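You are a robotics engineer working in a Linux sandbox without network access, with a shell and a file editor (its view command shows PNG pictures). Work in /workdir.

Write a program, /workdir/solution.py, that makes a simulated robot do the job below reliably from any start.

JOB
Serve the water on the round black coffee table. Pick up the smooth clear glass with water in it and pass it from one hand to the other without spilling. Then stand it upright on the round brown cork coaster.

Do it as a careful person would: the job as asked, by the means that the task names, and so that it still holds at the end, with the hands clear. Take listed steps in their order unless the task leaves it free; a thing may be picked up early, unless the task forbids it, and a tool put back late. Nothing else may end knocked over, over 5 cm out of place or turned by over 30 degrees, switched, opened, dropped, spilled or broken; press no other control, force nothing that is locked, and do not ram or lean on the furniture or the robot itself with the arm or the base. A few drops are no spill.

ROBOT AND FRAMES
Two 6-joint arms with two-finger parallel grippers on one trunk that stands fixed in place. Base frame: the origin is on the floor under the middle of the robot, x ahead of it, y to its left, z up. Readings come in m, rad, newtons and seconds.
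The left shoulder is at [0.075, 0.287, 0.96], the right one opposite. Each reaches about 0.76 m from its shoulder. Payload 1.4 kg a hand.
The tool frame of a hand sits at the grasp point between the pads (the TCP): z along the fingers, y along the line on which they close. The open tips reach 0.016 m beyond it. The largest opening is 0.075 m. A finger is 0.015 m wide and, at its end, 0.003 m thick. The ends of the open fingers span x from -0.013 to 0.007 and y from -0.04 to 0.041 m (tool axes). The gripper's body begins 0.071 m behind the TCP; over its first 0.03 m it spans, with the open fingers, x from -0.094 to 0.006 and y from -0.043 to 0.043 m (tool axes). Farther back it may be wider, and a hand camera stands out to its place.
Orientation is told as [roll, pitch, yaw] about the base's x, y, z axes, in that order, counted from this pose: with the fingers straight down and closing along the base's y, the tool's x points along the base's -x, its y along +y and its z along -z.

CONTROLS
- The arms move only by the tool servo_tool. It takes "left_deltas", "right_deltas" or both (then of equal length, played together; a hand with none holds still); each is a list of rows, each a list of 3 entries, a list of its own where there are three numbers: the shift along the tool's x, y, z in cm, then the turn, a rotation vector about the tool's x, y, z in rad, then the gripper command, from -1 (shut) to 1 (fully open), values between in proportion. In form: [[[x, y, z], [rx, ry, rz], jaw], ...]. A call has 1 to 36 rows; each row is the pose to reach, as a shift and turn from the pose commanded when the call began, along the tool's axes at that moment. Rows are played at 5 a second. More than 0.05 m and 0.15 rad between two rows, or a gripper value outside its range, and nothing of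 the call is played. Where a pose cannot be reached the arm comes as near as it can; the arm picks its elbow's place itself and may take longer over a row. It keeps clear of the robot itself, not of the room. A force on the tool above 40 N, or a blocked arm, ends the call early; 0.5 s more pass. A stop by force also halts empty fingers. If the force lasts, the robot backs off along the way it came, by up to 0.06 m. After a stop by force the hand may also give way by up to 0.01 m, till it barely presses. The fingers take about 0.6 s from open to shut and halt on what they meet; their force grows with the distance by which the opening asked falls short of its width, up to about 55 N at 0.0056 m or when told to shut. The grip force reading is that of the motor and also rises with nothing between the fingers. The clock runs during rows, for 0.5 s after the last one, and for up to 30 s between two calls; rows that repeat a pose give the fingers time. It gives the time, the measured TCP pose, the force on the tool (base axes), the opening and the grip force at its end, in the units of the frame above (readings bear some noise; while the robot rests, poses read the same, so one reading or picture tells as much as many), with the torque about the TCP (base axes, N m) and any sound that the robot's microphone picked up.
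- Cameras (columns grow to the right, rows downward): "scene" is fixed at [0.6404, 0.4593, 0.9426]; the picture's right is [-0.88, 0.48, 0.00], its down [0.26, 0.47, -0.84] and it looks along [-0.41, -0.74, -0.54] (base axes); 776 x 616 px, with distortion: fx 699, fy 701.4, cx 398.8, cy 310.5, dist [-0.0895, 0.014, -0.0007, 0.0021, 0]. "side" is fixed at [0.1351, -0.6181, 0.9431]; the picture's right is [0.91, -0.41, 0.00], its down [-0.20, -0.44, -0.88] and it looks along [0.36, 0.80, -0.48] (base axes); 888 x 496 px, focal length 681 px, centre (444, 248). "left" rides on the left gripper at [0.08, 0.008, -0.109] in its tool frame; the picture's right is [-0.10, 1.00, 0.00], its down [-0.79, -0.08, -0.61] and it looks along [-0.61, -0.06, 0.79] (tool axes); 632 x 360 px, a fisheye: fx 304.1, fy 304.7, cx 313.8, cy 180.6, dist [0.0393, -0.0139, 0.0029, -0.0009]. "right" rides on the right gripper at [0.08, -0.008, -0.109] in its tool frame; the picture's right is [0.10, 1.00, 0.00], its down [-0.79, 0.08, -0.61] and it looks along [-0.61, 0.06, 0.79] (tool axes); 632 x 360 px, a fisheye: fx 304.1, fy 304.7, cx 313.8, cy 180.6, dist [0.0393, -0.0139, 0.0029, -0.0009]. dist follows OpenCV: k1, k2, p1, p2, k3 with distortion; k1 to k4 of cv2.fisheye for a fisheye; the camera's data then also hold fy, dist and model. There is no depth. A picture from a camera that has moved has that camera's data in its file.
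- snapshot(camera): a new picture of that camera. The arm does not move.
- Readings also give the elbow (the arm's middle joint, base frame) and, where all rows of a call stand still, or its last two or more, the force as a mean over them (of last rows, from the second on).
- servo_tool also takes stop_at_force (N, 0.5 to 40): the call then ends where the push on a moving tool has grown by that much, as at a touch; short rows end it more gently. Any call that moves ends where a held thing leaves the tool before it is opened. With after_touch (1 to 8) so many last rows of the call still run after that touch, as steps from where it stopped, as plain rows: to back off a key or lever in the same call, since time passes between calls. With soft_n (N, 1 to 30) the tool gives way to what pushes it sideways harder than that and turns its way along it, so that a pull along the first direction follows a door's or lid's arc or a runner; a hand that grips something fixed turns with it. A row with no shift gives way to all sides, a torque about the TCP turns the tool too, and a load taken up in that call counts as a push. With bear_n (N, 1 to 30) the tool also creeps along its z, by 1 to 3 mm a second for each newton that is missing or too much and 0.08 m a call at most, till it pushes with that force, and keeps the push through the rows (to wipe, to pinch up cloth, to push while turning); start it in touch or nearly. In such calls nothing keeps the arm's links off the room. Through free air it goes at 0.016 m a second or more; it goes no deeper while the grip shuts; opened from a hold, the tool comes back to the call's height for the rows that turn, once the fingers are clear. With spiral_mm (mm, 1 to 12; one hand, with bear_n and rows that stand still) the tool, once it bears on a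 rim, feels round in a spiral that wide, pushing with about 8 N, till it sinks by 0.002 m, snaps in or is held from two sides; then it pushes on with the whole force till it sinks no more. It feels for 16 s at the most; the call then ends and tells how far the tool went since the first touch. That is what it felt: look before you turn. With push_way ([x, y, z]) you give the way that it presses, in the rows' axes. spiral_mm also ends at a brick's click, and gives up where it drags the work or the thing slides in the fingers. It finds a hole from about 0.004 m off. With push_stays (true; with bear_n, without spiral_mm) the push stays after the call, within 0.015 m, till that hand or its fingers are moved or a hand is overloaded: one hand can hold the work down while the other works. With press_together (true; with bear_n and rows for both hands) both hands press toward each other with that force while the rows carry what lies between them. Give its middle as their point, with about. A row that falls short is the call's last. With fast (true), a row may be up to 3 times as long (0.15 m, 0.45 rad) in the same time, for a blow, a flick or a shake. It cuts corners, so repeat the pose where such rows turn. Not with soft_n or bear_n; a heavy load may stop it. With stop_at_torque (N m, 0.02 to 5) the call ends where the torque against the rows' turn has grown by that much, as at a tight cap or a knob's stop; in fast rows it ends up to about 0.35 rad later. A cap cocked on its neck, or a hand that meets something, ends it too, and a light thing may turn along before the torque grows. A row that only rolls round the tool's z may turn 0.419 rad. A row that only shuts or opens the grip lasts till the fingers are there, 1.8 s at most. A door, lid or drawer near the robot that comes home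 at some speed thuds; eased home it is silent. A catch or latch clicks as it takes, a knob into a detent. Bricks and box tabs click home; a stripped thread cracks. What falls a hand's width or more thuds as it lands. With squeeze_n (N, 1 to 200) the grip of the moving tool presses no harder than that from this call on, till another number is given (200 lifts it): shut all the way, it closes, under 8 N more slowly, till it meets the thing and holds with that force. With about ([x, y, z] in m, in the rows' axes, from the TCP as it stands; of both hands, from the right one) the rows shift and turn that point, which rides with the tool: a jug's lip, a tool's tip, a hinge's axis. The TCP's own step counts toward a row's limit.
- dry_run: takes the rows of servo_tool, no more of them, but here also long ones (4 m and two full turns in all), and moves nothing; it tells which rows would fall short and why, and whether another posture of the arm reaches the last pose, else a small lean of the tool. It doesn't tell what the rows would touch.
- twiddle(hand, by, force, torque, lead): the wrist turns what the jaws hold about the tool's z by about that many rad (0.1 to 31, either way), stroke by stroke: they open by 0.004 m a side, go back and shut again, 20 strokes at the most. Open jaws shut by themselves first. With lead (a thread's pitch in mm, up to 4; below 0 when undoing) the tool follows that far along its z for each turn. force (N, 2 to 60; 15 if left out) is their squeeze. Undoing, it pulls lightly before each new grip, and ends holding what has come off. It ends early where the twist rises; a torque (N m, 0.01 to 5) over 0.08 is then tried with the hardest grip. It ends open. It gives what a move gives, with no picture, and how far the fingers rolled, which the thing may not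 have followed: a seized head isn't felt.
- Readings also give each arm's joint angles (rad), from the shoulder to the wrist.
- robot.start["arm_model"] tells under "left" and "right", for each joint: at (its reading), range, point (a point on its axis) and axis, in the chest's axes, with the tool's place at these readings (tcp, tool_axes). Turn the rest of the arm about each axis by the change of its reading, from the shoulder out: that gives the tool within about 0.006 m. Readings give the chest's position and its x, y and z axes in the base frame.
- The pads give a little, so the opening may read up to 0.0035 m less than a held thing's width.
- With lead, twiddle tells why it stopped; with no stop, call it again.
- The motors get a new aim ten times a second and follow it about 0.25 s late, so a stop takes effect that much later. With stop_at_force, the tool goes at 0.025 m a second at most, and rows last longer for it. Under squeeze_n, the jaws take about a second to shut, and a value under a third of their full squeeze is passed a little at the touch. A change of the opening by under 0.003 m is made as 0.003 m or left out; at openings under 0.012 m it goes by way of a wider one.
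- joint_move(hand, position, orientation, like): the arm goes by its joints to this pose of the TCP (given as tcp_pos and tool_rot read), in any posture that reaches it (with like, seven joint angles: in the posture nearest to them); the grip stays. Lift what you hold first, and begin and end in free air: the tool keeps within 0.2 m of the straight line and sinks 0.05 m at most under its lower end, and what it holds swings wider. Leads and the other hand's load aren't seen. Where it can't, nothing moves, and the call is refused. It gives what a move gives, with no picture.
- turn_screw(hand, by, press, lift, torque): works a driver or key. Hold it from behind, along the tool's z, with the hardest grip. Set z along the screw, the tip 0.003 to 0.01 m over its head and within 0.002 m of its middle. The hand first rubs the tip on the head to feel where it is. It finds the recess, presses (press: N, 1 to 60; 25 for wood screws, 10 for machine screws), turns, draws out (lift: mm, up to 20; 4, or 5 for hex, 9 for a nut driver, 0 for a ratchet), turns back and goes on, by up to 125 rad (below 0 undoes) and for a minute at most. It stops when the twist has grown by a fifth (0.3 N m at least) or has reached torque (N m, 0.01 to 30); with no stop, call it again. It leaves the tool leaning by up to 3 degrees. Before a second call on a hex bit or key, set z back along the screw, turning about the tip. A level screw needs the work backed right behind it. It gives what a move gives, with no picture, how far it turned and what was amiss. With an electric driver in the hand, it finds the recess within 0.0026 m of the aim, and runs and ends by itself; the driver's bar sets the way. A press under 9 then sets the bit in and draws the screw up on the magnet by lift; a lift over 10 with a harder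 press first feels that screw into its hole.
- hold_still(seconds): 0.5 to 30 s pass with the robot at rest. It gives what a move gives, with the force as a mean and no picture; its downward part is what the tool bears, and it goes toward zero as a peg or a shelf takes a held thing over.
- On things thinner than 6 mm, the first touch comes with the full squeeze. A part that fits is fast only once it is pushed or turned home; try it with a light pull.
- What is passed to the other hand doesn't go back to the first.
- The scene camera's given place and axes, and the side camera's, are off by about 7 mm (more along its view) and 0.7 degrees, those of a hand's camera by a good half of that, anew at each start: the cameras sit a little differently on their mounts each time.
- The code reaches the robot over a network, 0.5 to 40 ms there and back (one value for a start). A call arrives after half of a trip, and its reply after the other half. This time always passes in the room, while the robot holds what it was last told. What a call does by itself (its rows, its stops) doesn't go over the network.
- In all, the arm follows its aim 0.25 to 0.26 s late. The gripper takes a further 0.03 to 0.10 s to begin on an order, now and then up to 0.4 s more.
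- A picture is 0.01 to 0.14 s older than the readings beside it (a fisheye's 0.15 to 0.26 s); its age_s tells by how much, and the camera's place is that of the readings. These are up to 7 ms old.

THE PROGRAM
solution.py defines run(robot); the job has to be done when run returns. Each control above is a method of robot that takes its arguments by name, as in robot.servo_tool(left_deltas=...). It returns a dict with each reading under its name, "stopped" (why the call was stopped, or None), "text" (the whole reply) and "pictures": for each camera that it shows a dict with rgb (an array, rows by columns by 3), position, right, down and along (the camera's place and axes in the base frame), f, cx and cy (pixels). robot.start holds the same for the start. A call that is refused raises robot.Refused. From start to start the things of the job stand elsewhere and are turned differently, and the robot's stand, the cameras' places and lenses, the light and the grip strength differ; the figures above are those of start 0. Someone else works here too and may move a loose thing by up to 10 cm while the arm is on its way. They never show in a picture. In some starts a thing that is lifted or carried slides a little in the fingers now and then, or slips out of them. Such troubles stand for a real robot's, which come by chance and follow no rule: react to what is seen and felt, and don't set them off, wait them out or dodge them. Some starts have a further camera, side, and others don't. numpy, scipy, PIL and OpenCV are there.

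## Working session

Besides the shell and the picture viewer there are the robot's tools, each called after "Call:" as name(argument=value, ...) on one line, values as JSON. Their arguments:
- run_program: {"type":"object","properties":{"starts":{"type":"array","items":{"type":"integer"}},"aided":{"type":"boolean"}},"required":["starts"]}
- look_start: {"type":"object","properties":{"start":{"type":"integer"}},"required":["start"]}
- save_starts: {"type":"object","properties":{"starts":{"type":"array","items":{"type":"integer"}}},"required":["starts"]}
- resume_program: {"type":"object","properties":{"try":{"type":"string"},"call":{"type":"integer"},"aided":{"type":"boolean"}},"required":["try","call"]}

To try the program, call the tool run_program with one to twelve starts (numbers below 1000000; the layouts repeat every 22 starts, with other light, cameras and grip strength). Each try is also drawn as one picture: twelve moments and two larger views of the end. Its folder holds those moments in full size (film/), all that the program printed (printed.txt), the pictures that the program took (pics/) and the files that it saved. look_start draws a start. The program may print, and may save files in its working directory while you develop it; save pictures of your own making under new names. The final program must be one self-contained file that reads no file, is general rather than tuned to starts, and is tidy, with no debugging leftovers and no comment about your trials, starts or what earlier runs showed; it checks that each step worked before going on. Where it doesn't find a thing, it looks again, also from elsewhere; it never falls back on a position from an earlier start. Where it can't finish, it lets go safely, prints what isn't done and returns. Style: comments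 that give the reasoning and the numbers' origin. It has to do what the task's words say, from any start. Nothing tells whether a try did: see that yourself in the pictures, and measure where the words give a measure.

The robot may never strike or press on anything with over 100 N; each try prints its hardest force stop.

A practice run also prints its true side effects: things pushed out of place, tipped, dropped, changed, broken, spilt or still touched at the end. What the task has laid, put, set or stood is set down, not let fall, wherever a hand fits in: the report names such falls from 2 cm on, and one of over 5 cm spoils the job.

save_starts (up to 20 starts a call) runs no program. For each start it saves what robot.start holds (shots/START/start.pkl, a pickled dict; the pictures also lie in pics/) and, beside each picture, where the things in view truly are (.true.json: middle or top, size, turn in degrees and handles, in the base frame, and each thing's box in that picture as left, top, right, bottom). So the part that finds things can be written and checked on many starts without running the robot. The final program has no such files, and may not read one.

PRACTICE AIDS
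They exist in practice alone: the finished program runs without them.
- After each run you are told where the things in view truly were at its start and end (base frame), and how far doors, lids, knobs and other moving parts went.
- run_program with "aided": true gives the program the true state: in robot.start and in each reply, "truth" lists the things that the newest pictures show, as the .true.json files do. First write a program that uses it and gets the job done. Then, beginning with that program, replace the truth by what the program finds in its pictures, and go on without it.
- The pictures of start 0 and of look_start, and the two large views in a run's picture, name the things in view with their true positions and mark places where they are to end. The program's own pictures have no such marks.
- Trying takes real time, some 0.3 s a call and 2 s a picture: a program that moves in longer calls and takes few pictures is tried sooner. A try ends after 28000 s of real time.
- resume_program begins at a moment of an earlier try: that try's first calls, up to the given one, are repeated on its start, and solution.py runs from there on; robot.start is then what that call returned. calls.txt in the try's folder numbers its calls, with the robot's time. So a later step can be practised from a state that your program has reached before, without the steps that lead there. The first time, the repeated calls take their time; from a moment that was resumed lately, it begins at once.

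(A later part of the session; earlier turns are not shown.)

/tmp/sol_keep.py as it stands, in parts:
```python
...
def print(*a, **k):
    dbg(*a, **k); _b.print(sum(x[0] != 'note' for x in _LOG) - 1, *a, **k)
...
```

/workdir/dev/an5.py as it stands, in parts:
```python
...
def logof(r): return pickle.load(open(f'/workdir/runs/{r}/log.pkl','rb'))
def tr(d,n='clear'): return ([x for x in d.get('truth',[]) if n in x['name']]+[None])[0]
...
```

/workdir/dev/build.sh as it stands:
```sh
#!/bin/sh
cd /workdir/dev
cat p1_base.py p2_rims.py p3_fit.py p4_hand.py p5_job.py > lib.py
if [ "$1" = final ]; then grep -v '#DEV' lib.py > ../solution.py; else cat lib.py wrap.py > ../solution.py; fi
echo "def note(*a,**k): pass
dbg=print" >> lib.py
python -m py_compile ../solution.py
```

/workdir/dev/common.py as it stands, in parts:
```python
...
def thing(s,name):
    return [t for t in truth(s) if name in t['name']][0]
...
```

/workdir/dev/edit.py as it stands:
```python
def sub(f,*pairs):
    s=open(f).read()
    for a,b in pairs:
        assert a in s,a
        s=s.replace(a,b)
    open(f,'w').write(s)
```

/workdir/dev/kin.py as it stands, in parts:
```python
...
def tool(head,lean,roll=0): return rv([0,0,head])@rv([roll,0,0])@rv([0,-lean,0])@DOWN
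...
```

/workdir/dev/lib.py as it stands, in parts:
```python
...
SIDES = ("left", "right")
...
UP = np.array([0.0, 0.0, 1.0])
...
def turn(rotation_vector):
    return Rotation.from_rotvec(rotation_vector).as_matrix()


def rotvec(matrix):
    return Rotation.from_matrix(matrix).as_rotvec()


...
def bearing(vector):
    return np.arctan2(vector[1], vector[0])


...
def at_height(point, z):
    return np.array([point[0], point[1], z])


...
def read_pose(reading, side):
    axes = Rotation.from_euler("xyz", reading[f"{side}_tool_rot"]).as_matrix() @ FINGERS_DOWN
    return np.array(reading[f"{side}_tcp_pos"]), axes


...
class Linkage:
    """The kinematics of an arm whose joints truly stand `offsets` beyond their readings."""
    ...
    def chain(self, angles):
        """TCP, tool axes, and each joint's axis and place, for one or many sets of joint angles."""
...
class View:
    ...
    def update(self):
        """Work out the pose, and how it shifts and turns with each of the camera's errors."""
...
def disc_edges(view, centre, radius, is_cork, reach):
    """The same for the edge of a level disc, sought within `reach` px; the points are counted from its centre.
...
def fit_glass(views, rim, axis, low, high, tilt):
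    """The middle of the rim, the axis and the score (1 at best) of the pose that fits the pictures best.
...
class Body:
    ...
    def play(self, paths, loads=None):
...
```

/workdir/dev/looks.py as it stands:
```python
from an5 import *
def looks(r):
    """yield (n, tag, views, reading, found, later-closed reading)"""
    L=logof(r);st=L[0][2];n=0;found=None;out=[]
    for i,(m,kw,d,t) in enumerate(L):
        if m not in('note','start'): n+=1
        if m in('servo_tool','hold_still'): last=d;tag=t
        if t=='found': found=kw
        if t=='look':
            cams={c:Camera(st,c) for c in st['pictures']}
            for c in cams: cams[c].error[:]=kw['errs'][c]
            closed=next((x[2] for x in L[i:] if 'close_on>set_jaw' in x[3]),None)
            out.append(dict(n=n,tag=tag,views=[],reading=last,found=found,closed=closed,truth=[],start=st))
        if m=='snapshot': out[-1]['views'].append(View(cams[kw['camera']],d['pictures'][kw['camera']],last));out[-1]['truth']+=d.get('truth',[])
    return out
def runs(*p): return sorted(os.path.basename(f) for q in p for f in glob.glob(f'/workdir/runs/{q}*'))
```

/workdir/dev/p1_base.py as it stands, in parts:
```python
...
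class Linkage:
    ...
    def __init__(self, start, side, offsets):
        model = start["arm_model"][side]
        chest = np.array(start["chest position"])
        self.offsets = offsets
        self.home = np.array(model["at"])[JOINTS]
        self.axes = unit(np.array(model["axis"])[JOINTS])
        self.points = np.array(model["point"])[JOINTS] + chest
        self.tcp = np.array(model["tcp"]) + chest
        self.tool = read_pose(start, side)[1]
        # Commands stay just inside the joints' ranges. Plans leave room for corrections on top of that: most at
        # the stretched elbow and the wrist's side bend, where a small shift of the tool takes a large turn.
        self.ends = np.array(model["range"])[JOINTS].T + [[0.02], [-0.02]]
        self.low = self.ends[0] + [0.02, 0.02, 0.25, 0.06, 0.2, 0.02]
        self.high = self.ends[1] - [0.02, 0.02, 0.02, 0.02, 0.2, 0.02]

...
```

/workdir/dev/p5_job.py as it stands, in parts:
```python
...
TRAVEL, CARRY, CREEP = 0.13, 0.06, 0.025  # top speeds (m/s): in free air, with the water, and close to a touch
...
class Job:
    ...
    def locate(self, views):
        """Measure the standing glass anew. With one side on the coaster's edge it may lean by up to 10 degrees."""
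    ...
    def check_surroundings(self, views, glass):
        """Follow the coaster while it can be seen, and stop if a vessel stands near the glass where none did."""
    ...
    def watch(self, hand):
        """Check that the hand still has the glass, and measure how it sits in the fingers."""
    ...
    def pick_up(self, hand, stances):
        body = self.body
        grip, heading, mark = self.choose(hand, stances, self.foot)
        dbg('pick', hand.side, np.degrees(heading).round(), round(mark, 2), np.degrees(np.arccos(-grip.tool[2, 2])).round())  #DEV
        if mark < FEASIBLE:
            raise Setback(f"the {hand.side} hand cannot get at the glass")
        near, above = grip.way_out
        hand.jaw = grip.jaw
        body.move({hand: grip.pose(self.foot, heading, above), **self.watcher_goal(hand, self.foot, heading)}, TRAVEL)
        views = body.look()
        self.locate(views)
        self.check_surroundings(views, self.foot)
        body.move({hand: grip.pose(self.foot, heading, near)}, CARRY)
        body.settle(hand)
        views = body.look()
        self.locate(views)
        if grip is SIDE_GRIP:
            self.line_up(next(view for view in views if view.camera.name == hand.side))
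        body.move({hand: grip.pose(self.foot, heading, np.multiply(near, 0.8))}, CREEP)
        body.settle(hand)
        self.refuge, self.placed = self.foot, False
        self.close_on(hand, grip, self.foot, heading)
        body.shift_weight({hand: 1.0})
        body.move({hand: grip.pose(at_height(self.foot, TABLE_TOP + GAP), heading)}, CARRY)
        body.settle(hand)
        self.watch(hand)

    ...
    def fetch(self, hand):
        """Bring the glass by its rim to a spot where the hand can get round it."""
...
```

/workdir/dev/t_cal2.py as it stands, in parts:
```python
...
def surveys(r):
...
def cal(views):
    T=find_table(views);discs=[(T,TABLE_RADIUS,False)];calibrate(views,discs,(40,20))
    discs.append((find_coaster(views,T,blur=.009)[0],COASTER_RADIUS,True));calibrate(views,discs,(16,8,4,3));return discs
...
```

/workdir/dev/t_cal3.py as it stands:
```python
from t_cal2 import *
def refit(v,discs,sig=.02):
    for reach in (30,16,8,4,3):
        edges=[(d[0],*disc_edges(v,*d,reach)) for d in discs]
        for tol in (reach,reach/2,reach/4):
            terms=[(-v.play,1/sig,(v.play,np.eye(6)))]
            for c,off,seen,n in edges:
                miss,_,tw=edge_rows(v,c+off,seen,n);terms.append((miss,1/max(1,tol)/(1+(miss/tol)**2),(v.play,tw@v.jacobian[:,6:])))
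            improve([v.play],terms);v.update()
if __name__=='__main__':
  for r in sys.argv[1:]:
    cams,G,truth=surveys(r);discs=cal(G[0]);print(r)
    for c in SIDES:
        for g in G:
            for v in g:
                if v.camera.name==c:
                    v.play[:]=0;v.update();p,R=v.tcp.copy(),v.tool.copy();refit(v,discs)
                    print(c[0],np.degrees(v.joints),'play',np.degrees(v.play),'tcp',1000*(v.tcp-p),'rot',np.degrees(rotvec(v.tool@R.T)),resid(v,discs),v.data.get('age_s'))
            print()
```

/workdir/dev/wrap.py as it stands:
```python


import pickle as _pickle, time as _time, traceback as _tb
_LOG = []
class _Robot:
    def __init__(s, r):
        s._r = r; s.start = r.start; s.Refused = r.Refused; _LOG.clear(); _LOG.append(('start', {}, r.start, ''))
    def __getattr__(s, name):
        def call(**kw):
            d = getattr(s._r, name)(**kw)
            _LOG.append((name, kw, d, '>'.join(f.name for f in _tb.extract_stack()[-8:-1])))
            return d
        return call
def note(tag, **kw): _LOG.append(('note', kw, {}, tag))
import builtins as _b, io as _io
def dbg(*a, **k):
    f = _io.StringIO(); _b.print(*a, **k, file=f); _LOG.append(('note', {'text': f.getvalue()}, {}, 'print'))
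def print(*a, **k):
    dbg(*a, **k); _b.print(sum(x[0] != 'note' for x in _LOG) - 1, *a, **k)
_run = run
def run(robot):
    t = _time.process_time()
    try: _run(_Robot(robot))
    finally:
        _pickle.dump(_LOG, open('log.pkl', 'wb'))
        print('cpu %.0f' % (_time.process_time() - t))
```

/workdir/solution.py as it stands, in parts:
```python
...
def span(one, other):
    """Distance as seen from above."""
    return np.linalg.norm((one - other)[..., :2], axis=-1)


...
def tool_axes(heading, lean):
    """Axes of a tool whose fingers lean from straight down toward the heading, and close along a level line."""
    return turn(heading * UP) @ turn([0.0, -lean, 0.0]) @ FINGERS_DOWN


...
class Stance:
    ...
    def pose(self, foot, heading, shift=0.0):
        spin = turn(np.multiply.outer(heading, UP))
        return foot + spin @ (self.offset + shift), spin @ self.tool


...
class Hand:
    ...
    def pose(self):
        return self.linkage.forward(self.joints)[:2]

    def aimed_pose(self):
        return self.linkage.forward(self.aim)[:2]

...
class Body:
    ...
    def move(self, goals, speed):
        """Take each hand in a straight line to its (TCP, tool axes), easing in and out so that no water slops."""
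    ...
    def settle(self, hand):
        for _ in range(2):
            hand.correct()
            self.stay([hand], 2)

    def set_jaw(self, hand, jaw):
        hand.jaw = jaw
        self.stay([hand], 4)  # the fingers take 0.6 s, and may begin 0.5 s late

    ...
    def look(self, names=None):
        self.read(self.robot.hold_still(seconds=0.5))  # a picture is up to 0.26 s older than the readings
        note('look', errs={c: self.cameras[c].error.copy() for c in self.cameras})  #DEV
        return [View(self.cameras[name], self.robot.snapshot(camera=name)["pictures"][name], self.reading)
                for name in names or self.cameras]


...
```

View /tmp/a.png

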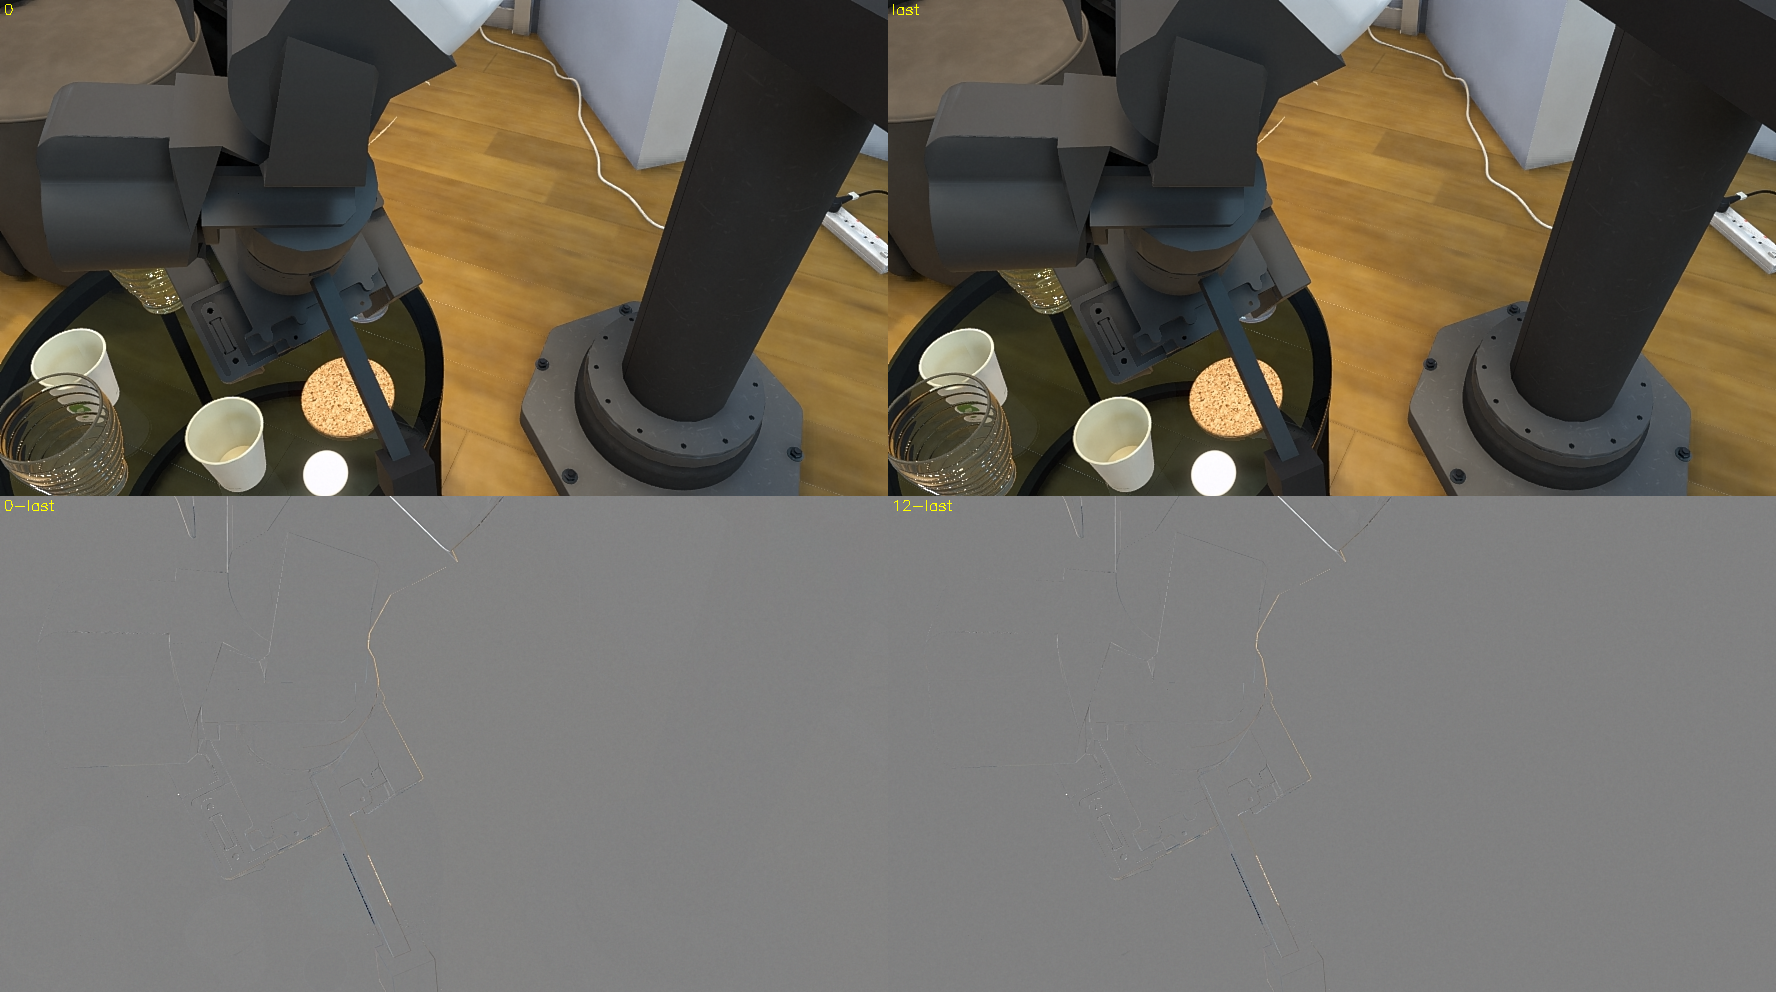

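```bash
cd /workdir/dev; ./build.sh; cat > t_own.py <<'E'
from looks import *
from multiprocessing import Pool
np.set_printoptions(formatter={'float':'{:5.1f}'.format},linewidth=250)
def f(r):
    Ls=looks(r);F=next(l['found'] for l in Ls if l['found']);st=Ls[0]['start'];off=at_height(F['C']-tr(st,'coaster')['centre'],0);out=[]
    pick=[l for l in Ls if l['tag'].endswith('pick_up>look')][:2]
    last=[l for l in Ls if 'serve>carry>watch' in l['tag']][-1:]
    for l,s in [(x,'right') for x in pick[1:]]+[(x,'left') for x in last]:
        g=tr(l);v=next(v for v in l['views'] if v.camera.name==s)
        if s=='right':
            true=np.array(g['centre'])+.059*UP;ax=UP
        else:
            rim0,ax,_=fit_glass(l['views'],np.array(g['centre'])+off+.059*UP,UP,[-.02]*3,[.02]*3,.2);true=np.array(g['centre'])+.059*ax
        rim,axis,sc=fit_glass([v],true+off,ax,[-.025]*3,[.025]*3,.015)
        H=turn((bearing(v.tool[:,1])-np.pi/2)*UP);raw=read_pose(l['reading'],s)[0];tcp=v.tcp+true-rim
        out.append('%s true-model %s true-read %s sc %.2f o %s'%(s[0],1000*(tcp+off-v.tcp)@H,1000*(tcp-raw)@H,sc,np.degrees(v.camera.error[6:])))
    return r[4:]+' '+' | '.join(out)
if __name__=='__main__':
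    with Pool(2) as p: print('\n'.join(p.map(f,[r for r in runs('016','018') if r!='016_start211'])))
E
time python t_own.py
```

```text
start203 r true-model [  9.7  -0.4  -0.2] true-read [  4.4  -6.8 -12.4] sc 0.51 o [ -1.2   0.4  -0.7   4.1  -0.9  -1.7] | l true-model [ -5.2   0.4  -4.2] true-read [  0.8   1.9  -0.9] sc 0.70 o [  0.7  -1.1   1.9  -1.6   0.2  -1.3]
start210 r true-model [  0.1  -2.8  -1.8] true-read [ -1.1  -3.7 -10.5] sc 0.48 o [  0.5   0.6  -0.6   1.4   3.0   2.5] | l true-model [ -4.5   0.8  -3.8] true-read [ -2.8   2.1   0.8] sc 0.65 o [ -0.7  -1.1   1.6  -1.1  -1.5   0.5]
start212 r true-model [-15.2   3.3 -10.2] true-read [-10.1   0.5 -10.4] sc 0.46 o [  0.9  -0.4   0.5   0.4   1.9  -2.1] | l true-model [  0.9   0.6  -0.2] true-read [ -4.5  12.6  -6.4] sc 0.66 o [ -1.8   0.3  -0.0   3.0  -2.4  -0.3]
start213 r true-model [  8.8  -3.6   2.4] true-read [  9.2  -2.6 -14.9] sc 0.50 o [  1.1   1.1  -1.5   2.8   4.8  -0.9]
start214 r true-model [-14.2   1.3  -9.4] true-read [-11.9  -5.0 -16.9] sc 0.41 o [  0.3   0.1  -0.0   1.9   1.0  -1.5] | l true-model [ -0.5   0.0   0.1] true-read [ -7.6   8.8  -7.2] sc 0.70 o [ -1.4   0.6  -0.2   3.0  -1.3   0.4]
start215 r true-model [ -3.9   0.2  -3.7] true-read [ -7.3  -1.9  -5.3] sc 0.40 o [ -0.1   0.1  -0.1   0.7  -0.3  -1.5] | l true-model [ -0.3   1.8  -2.9] true-read [ -8.2   8.2  -6.4] sc 0.66 o [ -1.2  -0.2   0.5   1.9   0.0   4.3]
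start216 r true-model [  6.3  -5.2   1.0] true-read [  4.0  -9.0  -1.5] sc 0.46 o [ -0.0   0.1  -0.0   1.9   0.6  -4.4] | l true-model [ -4.1  -1.1  -2.1] true-read [ -9.8   1.8  -3.8] sc 0.63 o [  0.1  -0.1   0.2   1.4   1.1   0.1]
start217 r true-model [-16.2   0.4 -10.0] true-read [-21.6   1.9  -0.0] sc 0.41 o [ -0.6  -0.4  -0.0  -1.8  -1.1   0.1] | l true-model [ -3.7  -0.1  -0.2] true-read [ -2.2  -1.8   6.7] sc 0.53 o [ -0.2  -1.2   1.6  -3.8   0.1  -1.5]
start218 r true-model [ -0.8  -1.0  -1.6] true-read [  2.6  -3.7  -2.4] sc 0.55 o [  0.4  -0.4   0.7   0.2   1.5  -1.3] | l true-model [ -0.1  -0.7  -1.4] true-read [ -2.7   1.8  -2.1] sc 0.56 o [  0.3  -0.3   0.6   0.6   1.3  -0.7]
start219 r true-model [ -0.5   5.8  -2.3] true-read [ -2.4   3.6  10.5] sc 0.55 o [ -0.0  -1.6   2.2  -2.8  -0.4   1.8] | l true-model [  1.1   0.6  -1.9] true-read [ -1.7   3.1  -2.2] sc 0.69 o [ -0.8  -0.2   0.5   0.2   0.2   0.5]
start220 r true-model [  1.3  -3.7  -2.4] true-read [ -2.1  -2.2  -7.3] sc 0.49 o [ -0.4   0.3  -0.3   0.9   1.2   2.7] | l true-model [ -3.7  -1.3  -3.6] true-read [ -0.3  -5.4   4.1] sc 0.65 o [  1.1  -1.6   2.2  -2.7   2.5   3.7]
start211 r true-model [ -4.6   2.4  -5.0] true-read [ -3.7  -0.8   5.3] sc 0.50 o [  0.1  -1.3   1.9  -2.1  -0.1   1.4] | l true-model [ -1.2  -2.2  -1.7] true-read [  0.1  -0.5  -1.2] sc 0.63 o [ -0.3  -0.3  -0.0   1.0   0.4  -1.2]
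start221 r true-model [-12.6  -6.8  -5.8] true-read [-24.7  -5.4 -16.5] sc 0.43 o [ -1.6   1.0  -1.0   3.0  -1.9   2.2] | l true-model [ -0.5  -0.6  -3.0] true-read [ -5.4   3.7  -2.3] sc 0.66 o [ -1.1  -0.8   1.4   0.0  -1.5   0.6]
start222 r true-model [-11.4   5.1  -5.2] true-read [ -4.6   0.5   3.8] sc 0.49 o [  1.8  -1.8   2.0  -3.4   2.8   0.6] | l true-model [  3.9   2.8  -0.1] true-read [ -2.6   7.1  -3.1] sc 0.77 o [ -0.7   0.3  -0.6   1.6  -0.1  -3.5]
start223 r true-model [-13.5  -3.4  -8.0] true-read [-11.5  -8.9 -11.6] sc 0.45 o [ -0.1  -0.1   0.1   1.2   0.9  -3.0] | l true-model [  0.2  -2.2  -3.8] true-read [ -0.5   4.7  -2.2] sc 0.64 o [  0.0  -0.5   0.8   0.5   0.2  -2.0]
start224 r true-model [  5.6  -6.6   0.9] true-read [  0.8  -6.0  -9.5] sc 0.53 o [ -0.7   0.7  -1.0   3.3  -0.3   1.4] | l true-model [ -0.5   0.8  -4.4] true-read [ -0.3   3.8  -3.1] sc 0.73 o [  0.7  -0.5   0.9  -0.4   1.3  -2.3]
start225 r true-model [  8.5  -2.3   0.7] true-read [  3.1  -7.7 -12.4] sc 0.55 o [ -1.3   0.6  -0.8   4.2  -0.9  -2.0] | l true-model [ -4.5  -0.1  -5.2] true-read [  0.2   2.4   0.0] sc 0.71 o [  0.8  -1.3   1.9  -1.5   0.5  -1.0]
start226 r true-model [  3.3  -3.5  -1.8] true-read [  4.1  -2.2 -14.5] sc 0.51 o [  0.2   0.4  -0.2   3.0   2.9   4.9] | l true-model [  0.2   0.9  -2.5] true-read [ -3.0  11.0  -9.1] sc 0.67 o [ -0.3   0.8  -0.9   2.5  -0.6  -3.7]
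start227 r true-model [ -2.5   4.3  -1.4] true-read [  3.9  -0.9   6.5] sc 0.55 o [  1.2  -1.1   1.5  -2.1   1.6  -3.8] | l true-model [ -0.4   0.2  -1.7] true-read [ -2.1   4.3  -3.8] sc 0.74 o [  0.4   0.0   0.2   1.0   2.9  -0.4]
start228 r true-model [-12.6   3.3  -9.5] true-read [-12.3   2.6   1.4] sc 0.44 o [  0.8  -1.1   1.3  -3.5   1.5   0.1] | l true-model [ -3.2  -4.9  -3.2] true-read [ -4.5  -2.5   2.3] sc 0.68 o [ -1.2  -1.2   1.7  -2.6  -1.0   0.9]
start229 r true-model [-23.1   6.4 -12.2] true-read [-19.4  -0.8  10.4] sc 0.48 o [  0.2  -2.9   4.0  -4.4  -1.0  -3.1] | l true-model [  0.9   1.5  -2.4] true-read [ -7.0   9.2  -7.8] sc 0.63 o [ -1.3   0.6  -0.5   2.6  -0.5   0.2]
start230 r true-model [ -5.5  -3.0  -4.0] true-read [ -3.3  -0.4   0.2] sc 0.42 o [  0.4  -0.7   0.7  -1.9   1.9   0.6] | l true-model [ -7.7  -3.4  -3.1] true-read [ -3.7  -5.0   7.9] sc 0.56 o [  0.1  -1.7   2.0  -4.1   0.7  -1.2]
start233 r true-model [-23.3   6.2 -13.6] true-read [-21.4   1.5  -2.1] sc 0.42 o [ -0.2  -1.6   2.1  -2.1  -0.3   0.9] | l true-model [  1.9  -2.6  -0.8] true-read [  1.0   0.1  -1.2] sc 0.64 o [ -0.3  -0.2  -0.0   1.0   0.3  -1.4]
real	0m18.721s
user	0m30.140s
sys	0m5.333s
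```

```bash
cd /workdir/dev; cat > t_elbow.py <<'E'
from t_cal3 import *
def f(r):
    cams,G,truth=surveys(r);discs=cal(G[0]);out=[]
    for c in SIDES:
        for gi,g in enumerate(G):
            for k,v in enumerate([v for v in g if v.camera.name==c]):
                v.play[:]=0;v.update();p,R=v.tcp.copy(),v.tool.copy();refit(v,discs)
                off,seen,n=disc_edges(v,*discs[0],3)
                out.append((gi,k,np.degrees(v.joints[2]),1000*np.linalg.norm(v.tcp-p),np.degrees(np.linalg.norm(rotvec(v.tool@R.T))),len(seen),int(r[9:])))
    return out
if __name__=='__main__':
    with Pool(2) as p: O=np.array(sum(p.map(f,[r for r in runs('016','018') if r!='016_start211']),[]))
    A=O[O[:,1]==1];print(A[np.argsort(A[:,2])][:75])
    for k in range(4): print(k,np.percentile(O[(O[:,1]==k)&(O[:,0]==0)][:,2:6],[0,50,100],axis=0).T.tolist())
    st=logof('018_start229')[0][2];K=Linkage(st,'right',np.zeros(6));print(np.degrees(K.ends))
    for e in range(0,60,5):
        q=K.home.copy();q[2]=np.radians(e);P=K.chain(q)[3];print(e,np.linalg.norm(P[3]-P[1]).round(4),end='; ')
E
time python t_elbow.py
```

```text
[[  1.0   1.0  14.9   1.9   0.4  55.0 223.0]
 [  1.0   1.0  15.1   4.1   1.0  47.0 217.0]
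 [  1.0   1.0  15.7   0.7   0.4  52.0 220.0]
 [  1.0   1.0  15.7   1.2   0.2  50.0 224.0]
 [  1.0   1.0  16.0   2.1   0.3  61.0 210.0]
 [  1.0   1.0  16.2  14.4   2.5  56.0 217.0]
 [  1.0   1.0  16.4   8.6   1.7  56.0 228.0]
 [  1.0   1.0  16.6   2.3   0.3  54.0 215.0]
 [  1.0   1.0  16.7   0.7   0.2  54.0 203.0]
 [  1.0   1.0  16.7   8.1   1.3   4.0 229.0]
 [  1.0   1.0  16.8   3.1   0.4   3.0 228.0]
 [  2.0   1.0  17.4   3.8   0.8  56.0 226.0]
 [  1.0   1.0  17.5   6.7   1.1  54.0 213.0]
 [  1.0   1.0  17.7  18.2   3.0  51.0 219.0]
 [  2.0   1.0  17.7   1.8   0.5  50.0 227.0]
 [  1.0   1.0  18.4   2.1   0.3  46.0 211.0]
 [  1.0   1.0  18.4   2.1   0.3  46.0 218.0]
 [  1.0   1.0  18.4   1.6   0.3  42.0 233.0]
 [  1.0   1.0  18.4   1.9   0.8  59.0 221.0]
 [  2.0   1.0  18.6   2.0   0.6  58.0 227.0]
 [  1.0   1.0  19.1   1.7   0.4  49.0 218.0]
 [  1.0   1.0  19.3   1.5   0.3  51.0 225.0]
 [  1.0   1.0  19.3   2.6   0.6  55.0 223.0]
 [  1.0   1.0  19.4   4.0   0.9  60.0 226.0]
 [  1.0   1.0  19.5   2.3   0.4  53.0 212.0]
 [  1.0   1.0  19.5   3.6   0.6  52.0 210.0]
 [  1.0   1.0  20.4   1.5   0.3  52.0 230.0]
 [  1.0   1.0  20.9   2.1   0.7  64.0 227.0]
 [  1.0   1.0  21.0   6.8   1.0   5.0 214.0]
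 [  1.0   1.0  21.6  19.5   3.6  63.0 221.0]
 [  1.0   1.0  21.6   4.3   0.8  54.0 214.0]
 [  1.0   1.0  21.7   3.1   0.6  52.0 219.0]
 [  2.0   1.0  21.9  21.5   3.8  49.0 229.0]
 [  1.0   1.0  22.1   3.1   0.5  37.0 216.0]
 [  1.0   1.0  22.5   4.9   0.8   6.0 226.0]
 [  1.0   1.0  22.7   8.6   1.8  54.0 229.0]
 [  1.0   1.0  23.6   2.3   0.4  56.0 227.0]
 [  1.0   1.0  23.8   2.5   0.5  47.0 222.0]
 [  1.0   1.0  24.3   6.0   0.9   7.0 212.0]
 [  0.0   1.0  30.1   0.8   0.4  66.0 217.0]
 [  0.0   1.0  30.5   0.9   0.2  47.0 218.0]
 [  0.0   1.0  30.6   2.2   0.3  46.0 226.0]
 [  2.0   1.0  31.6   0.6   0.1  56.0 223.0]
 [  0.0   1.0  34.0   1.1   0.3  40.0 229.0]
 [  2.0   1.0  36.7   0.8   0.3  48.0 203.0]
 [  2.0   1.0  37.8   1.4   0.7  55.0 228.0]
 [  0.0   1.0  38.3   1.2   0.2  61.0 210.0]
 [  2.0   1.0  38.5   2.8   0.8  55.0 229.0]
 [  1.0   1.0  39.6   3.9   0.4  50.0 213.0]
 [  0.0   1.0  40.3   0.9   0.3  69.0 221.0]
 [  2.0   1.0  40.9   3.2   0.4  51.0 233.0]
 [  2.0   1.0  41.3   1.4   0.2  52.0 211.0]
 [  2.0   1.0  44.2   1.4   0.2  56.0 223.0]
 [  0.0   1.0  44.6   1.1   0.3  65.0 214.0]
 [  2.0   1.0  44.7   3.6   0.4  53.0 226.0]
 [  0.0   1.0  45.3   0.4   0.1  47.0 219.0]
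 [  0.0   1.0  46.5   0.7   0.1  45.0 227.0]
 [  1.0   1.0  50.4   1.1   0.2  54.0 215.0]
 [  2.0   1.0  50.9   1.9   0.6  49.0 228.0]
 [  0.0   1.0  51.0   0.4   0.1  51.0 223.0]
 [  1.0   1.0  51.0   3.4   1.1  51.0 230.0]
 [  1.0   1.0  51.0   1.7   0.3  45.0 225.0]
 [  1.0   1.0  51.6   2.1   0.3  41.0 224.0]
 [  1.0   1.0  52.0   2.5   0.5  49.0 222.0]
 [  1.0   1.0  52.7   1.2   0.3  50.0 203.0]
 [  1.0   1.0  53.2   1.0   0.6  46.0 211.0]
 [  1.0   1.0  53.4   3.0   0.4  46.0 216.0]
 [  1.0   1.0  54.2   3.1   0.2  51.0 220.0]
 [  1.0   1.0  54.2   2.0   0.7  48.0 233.0]
 [  0.0   1.0  54.8   0.9   0.2  61.0 212.0]
 [  0.0   1.0  55.0   0.8   0.1  51.0 213.0]
 [  0.0   1.0  55.3   0.9   0.2  55.0 225.0]
 [  0.0   1.0  55.5   0.7   0.2  66.0 227.0]
 [  0.0   1.0  55.6   1.0   0.3  58.0 224.0]
 [  0.0   1.0  56.0   1.2   0.2  56.0 203.0]]
0 [[81.70378158565539, 94.99640243269049, 108.51820639777792], [0.2827575214728293, 1.2225427021817947, 2.566808891110198], [0.10499942468442447, 0.23451747141807183, 0.4652408384004147], [31.0, 53.0, 71.0]]
1 [[30.080284244368222, 61.850793984372366, 82.50592249883854], [0.10683741499209398, 0.9406466731924654, 3.0616784335339924], [0.06350753031195752, 0.22568541339486542, 0.8767532965709973], [32.0, 55.5, 69.0]]
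2 [[95.2828813302559, 108.20307961045597, 120.60761587503829], [0.22690283644571052, 1.0769492375895755, 3.065703544766656], [0.02502095107270627, 0.2199532007161665, 0.7022216810424565], [26.0, 45.5, 67.0]]
3 [[121.98271458335226, 131.37922242349777, 141.11950494072175], [0.32710002340624483, 1.2126547845360367, 3.178133551010958], [0.0653505385015625, 0.19712214189174412, 0.409088735890332], [30.0, 45.0, 66.0]]
[[-146.9 -86.9   3.1 -86.9   3.1 -116.9]
 [171.9 116.9 173.9  86.9 176.9 116.9]]
0 0.5125; 5 0.5148; 10 0.516; 15 0.5162; 20 0.5155; 25 0.5138; 30 0.5111; 35 0.5074; 40 0.5028; 45 0.4972; 50 0.4907; 55 0.4832; 
real	0m39.194s
user	1m8.561s
sys	0m6.673s
```

```bash
cd /workdir/dev; python - <<'E'
from edit import sub
sub('p1_base.py',
('''        # Commands stay just inside the joints' ranges. Plans leave room for corrections on top of that: most at
        # the stretched elbow and the wrist's side bend, where a small shift of the tool takes a large turn.
''','''        # Commands stay just inside the joints' ranges. Plans leave room for corrections on top of that: most at
        # the wrist's side bend, where a small shift of the tool takes a large turn, and at the elbow. That stays
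        # bent by 20 degrees, because a stretched arm drifts by centimetres without its readings showing it.
'''),
('[0.02, 0.02, 0.25, 0.06, 0.2, 0.02]','[0.02, 0.02, 0.55, 0.06, 0.2, 0.02]'))
E
./build.sh; python t_mock.py; cat t_plan.py
```

```text
 0 | beam 0.031 r pick_up | obst 0.014 l release | glass 0.062 l survey | room 0.000 l survey | -step -0.222 l survey | arms 0.041  pass_over
 1 | beam 0.042 l pick_up | obst 0.017 l set_down | glass 0.062 l survey | room 0.000 l survey | -step -0.233 r survey | arms 0.041  pass_over
 2 | beam 0.028 r pick_up | obst 0.040 l carry | glass 0.063 l survey | room 0.000 l survey | -step -0.223 l survey | arms 0.041  pass_over
 3 | beam 0.041 l carry | obst 0.055 r pick_up | glass 0.063 l survey | room 0.000 l survey | -step -0.223 l survey | arms 0.041  pass_over
 4 | beam 0.036 r carry | obst 0.028 r carry | glass 0.062 l survey | room 0.000 l survey | -step -0.208 l survey | arms 0.041  pass_over
 5 | beam 0.030 r carry | obst 0.005 r pick_up | glass 0.062 l survey | room 0.000 l survey | -step -0.214 l survey | arms 0.041  pass_over
 6 | beam 0.031 l carry | obst 0.038 l release | glass 0.063 l survey | room 0.000 l survey | -step -0.224 l survey | arms 0.041  pass_over
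 7 | beam 0.035 l carry | obst 0.058 r pick_up | glass 0.063 l survey | room 0.000 l survey | -step -0.212 r survey | arms 0.041  pass_over
 8 | beam 0.024 r pass_over | obst 0.021 r carry | glass 0.062 l survey | room 0.000 r survey | -step -0.202 r survey | arms 0.040  pass_over
 9 | beam 0.032 l pick_up | obst 0.031 l set_down | glass 0.063 l survey | room 0.000 l survey | -step -0.223 l survey | arms 0.041  pass_over
10 | beam 0.033 l carry | obst 0.031 l set_down | glass 0.062 l survey | room 0.000 r survey | -step -0.207 r survey | arms 0.041  pass_over
11 | beam 0.037 l carry | obst 0.064 r pick_up | glass 0.063 l survey | room 0.000 l survey | -step -0.203 r survey | arms 0.041  pass_over
12 | beam 0.045 r carry | obst 0.031 l set_down | glass 0.062 l survey | room 0.000 l survey | -step -0.208 r survey | arms 0.041  pass_over
13 | beam 0.027 r carry | obst 0.039 r pick_up | glass 0.062 l survey | room 0.000 r survey | -step -0.223 r survey | arms 0.041  pass_over
14 | beam 0.035 l carry | obst 0.030 r close_on | glass 0.063 l survey | room 0.000 l survey | -step -0.226 r survey | arms 0.041  pass_over
15 | beam 0.031 l carry | obst 0.045 r carry | glass 0.063 l survey | room 0.000 l survey | -step -0.206 l survey | arms 0.041  pass_over
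16 | beam 0.046 l carry | obst 0.038 r close_on | glass 0.063 l survey | room 0.000 l survey | -step -0.221 r survey | arms 0.041  pass_over
17 | beam 0.038 l carry | obst 0.024 l set_down | glass 0.062 l survey | room 0.000 r survey | -step -0.193 r survey | arms 0.041  pass_over
18 | beam 0.011 r pick_up | obst 0.031 l release | glass 0.062 l survey | room 0.000 l survey | -step -0.232 r pick_up | arms 0.041  pass_over
19 | beam 0.033 l carry | obst 0.070 l carry | glass 0.062 l survey | room 0.000 r survey | -step -0.223 r survey | arms 0.041  pass_over
20 | beam 0.045 l carry | obst 0.014 r pick_up | glass 0.063 l survey | room 0.000 l survey | -step -0.223 l survey | arms 0.041  pass_over
21 | beam 0.033 l carry | obst 0.063 r pick_up | glass 0.063 l survey | room 0.000 l survey | -step -0.207 l survey | arms 0.041  pass_over
22 | beam 0.031 l carry | obst 0.014 l release | glass 0.062 l survey | room 0.000 l survey | -step -0.221 l survey | arms 0.041  pass_over
23 | beam 0.042 l pick_up | obst 0.017 l set_down | glass 0.062 l survey | room 0.000 l survey | -step -0.234 r survey | arms 0.041  pass_over
24 | beam 0.030 r carry | obst 0.040 l carry | glass 0.064 l survey | room 0.000 l survey | -step -0.224 l survey | arms 0.041  pass_over
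25 | beam 0.042 l carry | obst 0.055 r pick_up | glass 0.063 l survey | room 0.000 l survey | -step -0.222 l survey | arms 0.041  pass_over
26 | beam 0.036 r carry | obst 0.028 r carry | glass 0.062 l survey | room 0.000 l survey | -step -0.208 l survey | arms 0.041  pass_over
27 | beam 0.030 r carry | obst 0.005 r pick_up | glass 0.062 l survey | room 0.000 l survey | -step -0.216 l survey | arms 0.041  pass_over
28 | beam 0.031 l carry | obst 0.038 l release | glass 0.063 l survey | room 0.000 l survey | -step -0.209 l survey | arms 0.041  pass_over
29 | beam 0.034 r survey | obst 0.058 r pick_up | glass 0.063 l survey | room 0.000 l survey | -step -0.220 l survey | arms 0.041  pass_over
30 | beam 0.024 r pass_over | obst 0.021 r carry | glass 0.062 l survey | room 0.000 r survey | -step -0.204 r survey | arms 0.040  pass_over
31 | beam 0.033 l pick_up | obst 0.031 l set_down | glass 0.063 l survey | room 0.000 l survey | -step -0.211 l survey | arms 0.041  pass_over
32 | beam 0.033 l carry | obst 0.031 l set_down | glass 0.062 l survey | room 0.000 r survey | -step -0.221 r survey | arms 0.041  pass_over
33 | beam 0.037 l carry | obst 0.064 r pick_up | glass 0.063 l survey | room 0.000 l survey | -step -0.220 r survey | arms 0.041  pass_over
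34 | beam 0.043 l carry | obst 0.028 r carry | glass 0.062 l survey | room 0.000 l survey | -step -0.207 r survey | arms 0.041  pass_over
35 | beam 0.021 l survey | obst 0.039 r pick_up | glass 0.062 l survey | room 0.000 r survey | -step -0.220 r survey | arms 0.041  pass_over
36 | beam 0.035 l carry | obst 0.030 r close_on | glass 0.063 l survey | room 0.000 l survey | -step -0.224 l survey | arms 0.041  pass_over
37 | beam 0.031 l carry | obst 0.045 r carry | glass 0.063 l survey | room 0.000 l survey | -step -0.213 l survey | arms 0.041  pass_over
38 | beam 0.046 l carry | obst 0.038 r close_on | glass 0.063 l survey | room 0.000 l survey | -step -0.214 l survey | arms 0.041  pass_over
39 | beam 0.038 l carry | obst 0.024 l set_down | glass 0.062 l survey | room 0.000 r survey | -step -0.199 r survey | arms 0.041  pass_over
import time
from common import *;from lib import *
class R: pass
def job(s):
    r=R();r.start=load(s);j=Job(r);j.coaster=at_height(thing(s,'coaster')['centre'],COASTER_TOP);j.foot=at_height(thing(s,'clear')['centre'],TABLE_TOP)
    j.obstacles+=[Vessel(at_height(t['centre'],t['foot_top_z'][1]),t['size'][0]/2-.001,1) for t in all_truth(s) if 'used' in t['name'] and 'clear' not in t['name']]
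    j.receiver,j.giver=j.body.hands;return j
ln=lambda g:np.degrees(np.arccos(-g.tool[2,2]))
if __name__=='__main__':
  for s in range(22):
    j=job(s);t=time.process_time();g,h,m=j.choose(j.giver,[SIDE_GRIP],j.foot);j.giver.grip=g;t1=time.process_time()
    spot,h2,p=j.plan_pass();m2=0;t2=time.process_time();o=''
    for hand,f,hh in ((j.receiver,j.foot,h),(j.receiver,spot,h2),(j.giver,spot,h2-np.pi/2)):
        st,h3,m3=j.choose(hand,LOOKOUTS,f,hh-MIRROR[hand.side]*np.radians(np.arange(80,161,5)));o+=' | %2.0f %4.0f %5.2f'%(ln(st),np.degrees(h3),m3)
    print('%2d'%s,j.foot[:2].round(2),'\tpick ln %2.0f h %3.0f m %.2f | pass %s off %.2f h %3.0f ln %2.0f m %.2f'%(ln(g),np.degrees(h),m,spot[:2].round(2),span(spot,j.coaster),np.degrees(h2),ln(p),m2),o,'%.2f %.2f %.2f'%(t1-t,t2-t1,time.process_time()-t2))
```

```bash
cd /workdir/dev; python - <<'E'
from edit import sub
sub('p5_job.py',
('''        views = body.look()
        self.locate(views)
        self.check_surroundings(views, self.foot)
        body.move({hand: grip.pose(self.foot, heading, near)}, CARRY)
        body.settle(hand)
''','''        for shift in (np.mean(grip.way_out, 0), near):  # things may be moved at any time, so look before each leg
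            views = body.look()
            self.locate(views)
            self.check_surroundings(views, self.foot)
            body.move({hand: grip.pose(self.foot, heading, shift)}, CARRY)
        body.settle(hand)
'''))
E
./build.sh
cat > mkinj.py <<'E'
# usage: mkinj.py layout=mode ... ; appends fault injection to the dev build
import sys
from common import *
M={tuple(np.round(thing(int(a.split('=')[0]),'clear')['centre'][:2],3).tolist()):a.split('=')[1] for a in sys.argv[1:]}
open('../solution.py','a').write('\n_M=%r\n'%M+'''
_run2 = run
_orig = dict(Job.__dict__)
def run(robot):
    for k, v in _orig.items():
        if callable(v): setattr(Job, k, v)
    g = next(x for x in robot.start['truth'] if 'clear' in x['name'])['centre'][:2]
    mode = _M[min(_M, key=lambda k: np.hypot(k[0]-g[0], k[1]-g[1]))]; _b.print('MODE', mode); once = [1]
    def go_on(self):
        if once and mode not in ('drop', 'dropg', 'slide'):
            once.clear(); self.receiver, self.giver = self.body.hands
            if mode == 'swap': self.giver, self.receiver = self.body.hands
            if mode == 'fetch':
                b = self.bare; f = self.foot; self.bare = lambda s: b(s) and (self.giver.hold or span(s, f) > .06); return self.fetch(self.giver)
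            if mode == 'foot': self.foot = self.foot + [.03, .03, 0]
            if mode == 'foot2': self.foot = self.foot + [-.012, .012, 0]
            if mode == 'coaster': self.coaster = self.coaster + [.05, -.04, 0]
            if mode == 'stall':
                self.body.move({self.giver: (np.array([.3, -.12, .68]), tool_axes(0.3, np.radians(55)))}, TRAVEL)
        _orig['go_on'](self)
    def serve(self):
        if once and mode == 'drop':
            once.clear(); h = self.receiver
            self.body.set_jaw(h, -.1); t, R = h.aimed_pose(); self.body.move({h: (t + .01 * UP, R)}, CREEP); self.body.set_jaw(h, -1.); self.watch(h)
        _orig['serve'](self)
    def close_on(self, hand, *a):
        if once and mode == 'dropg' and hand is self.receiver:
            once.clear(); self.body.set_jaw(self.giver, 1.); self.body.set_jaw(self.giver, -1.)
        _orig['close_on'](self, hand, *a)
    Job.go_on, Job.serve, Job.close_on = go_on, serve, close_on
    _run2(robot)
''')
E
python mkinj.py 4=swap 1=swap 13=swap 3=fetch 7=fetch 2=foot 6=foot2 8=coaster 9=stall 10=drop 11=drop 12=dropg
```

```text
(no output)
```

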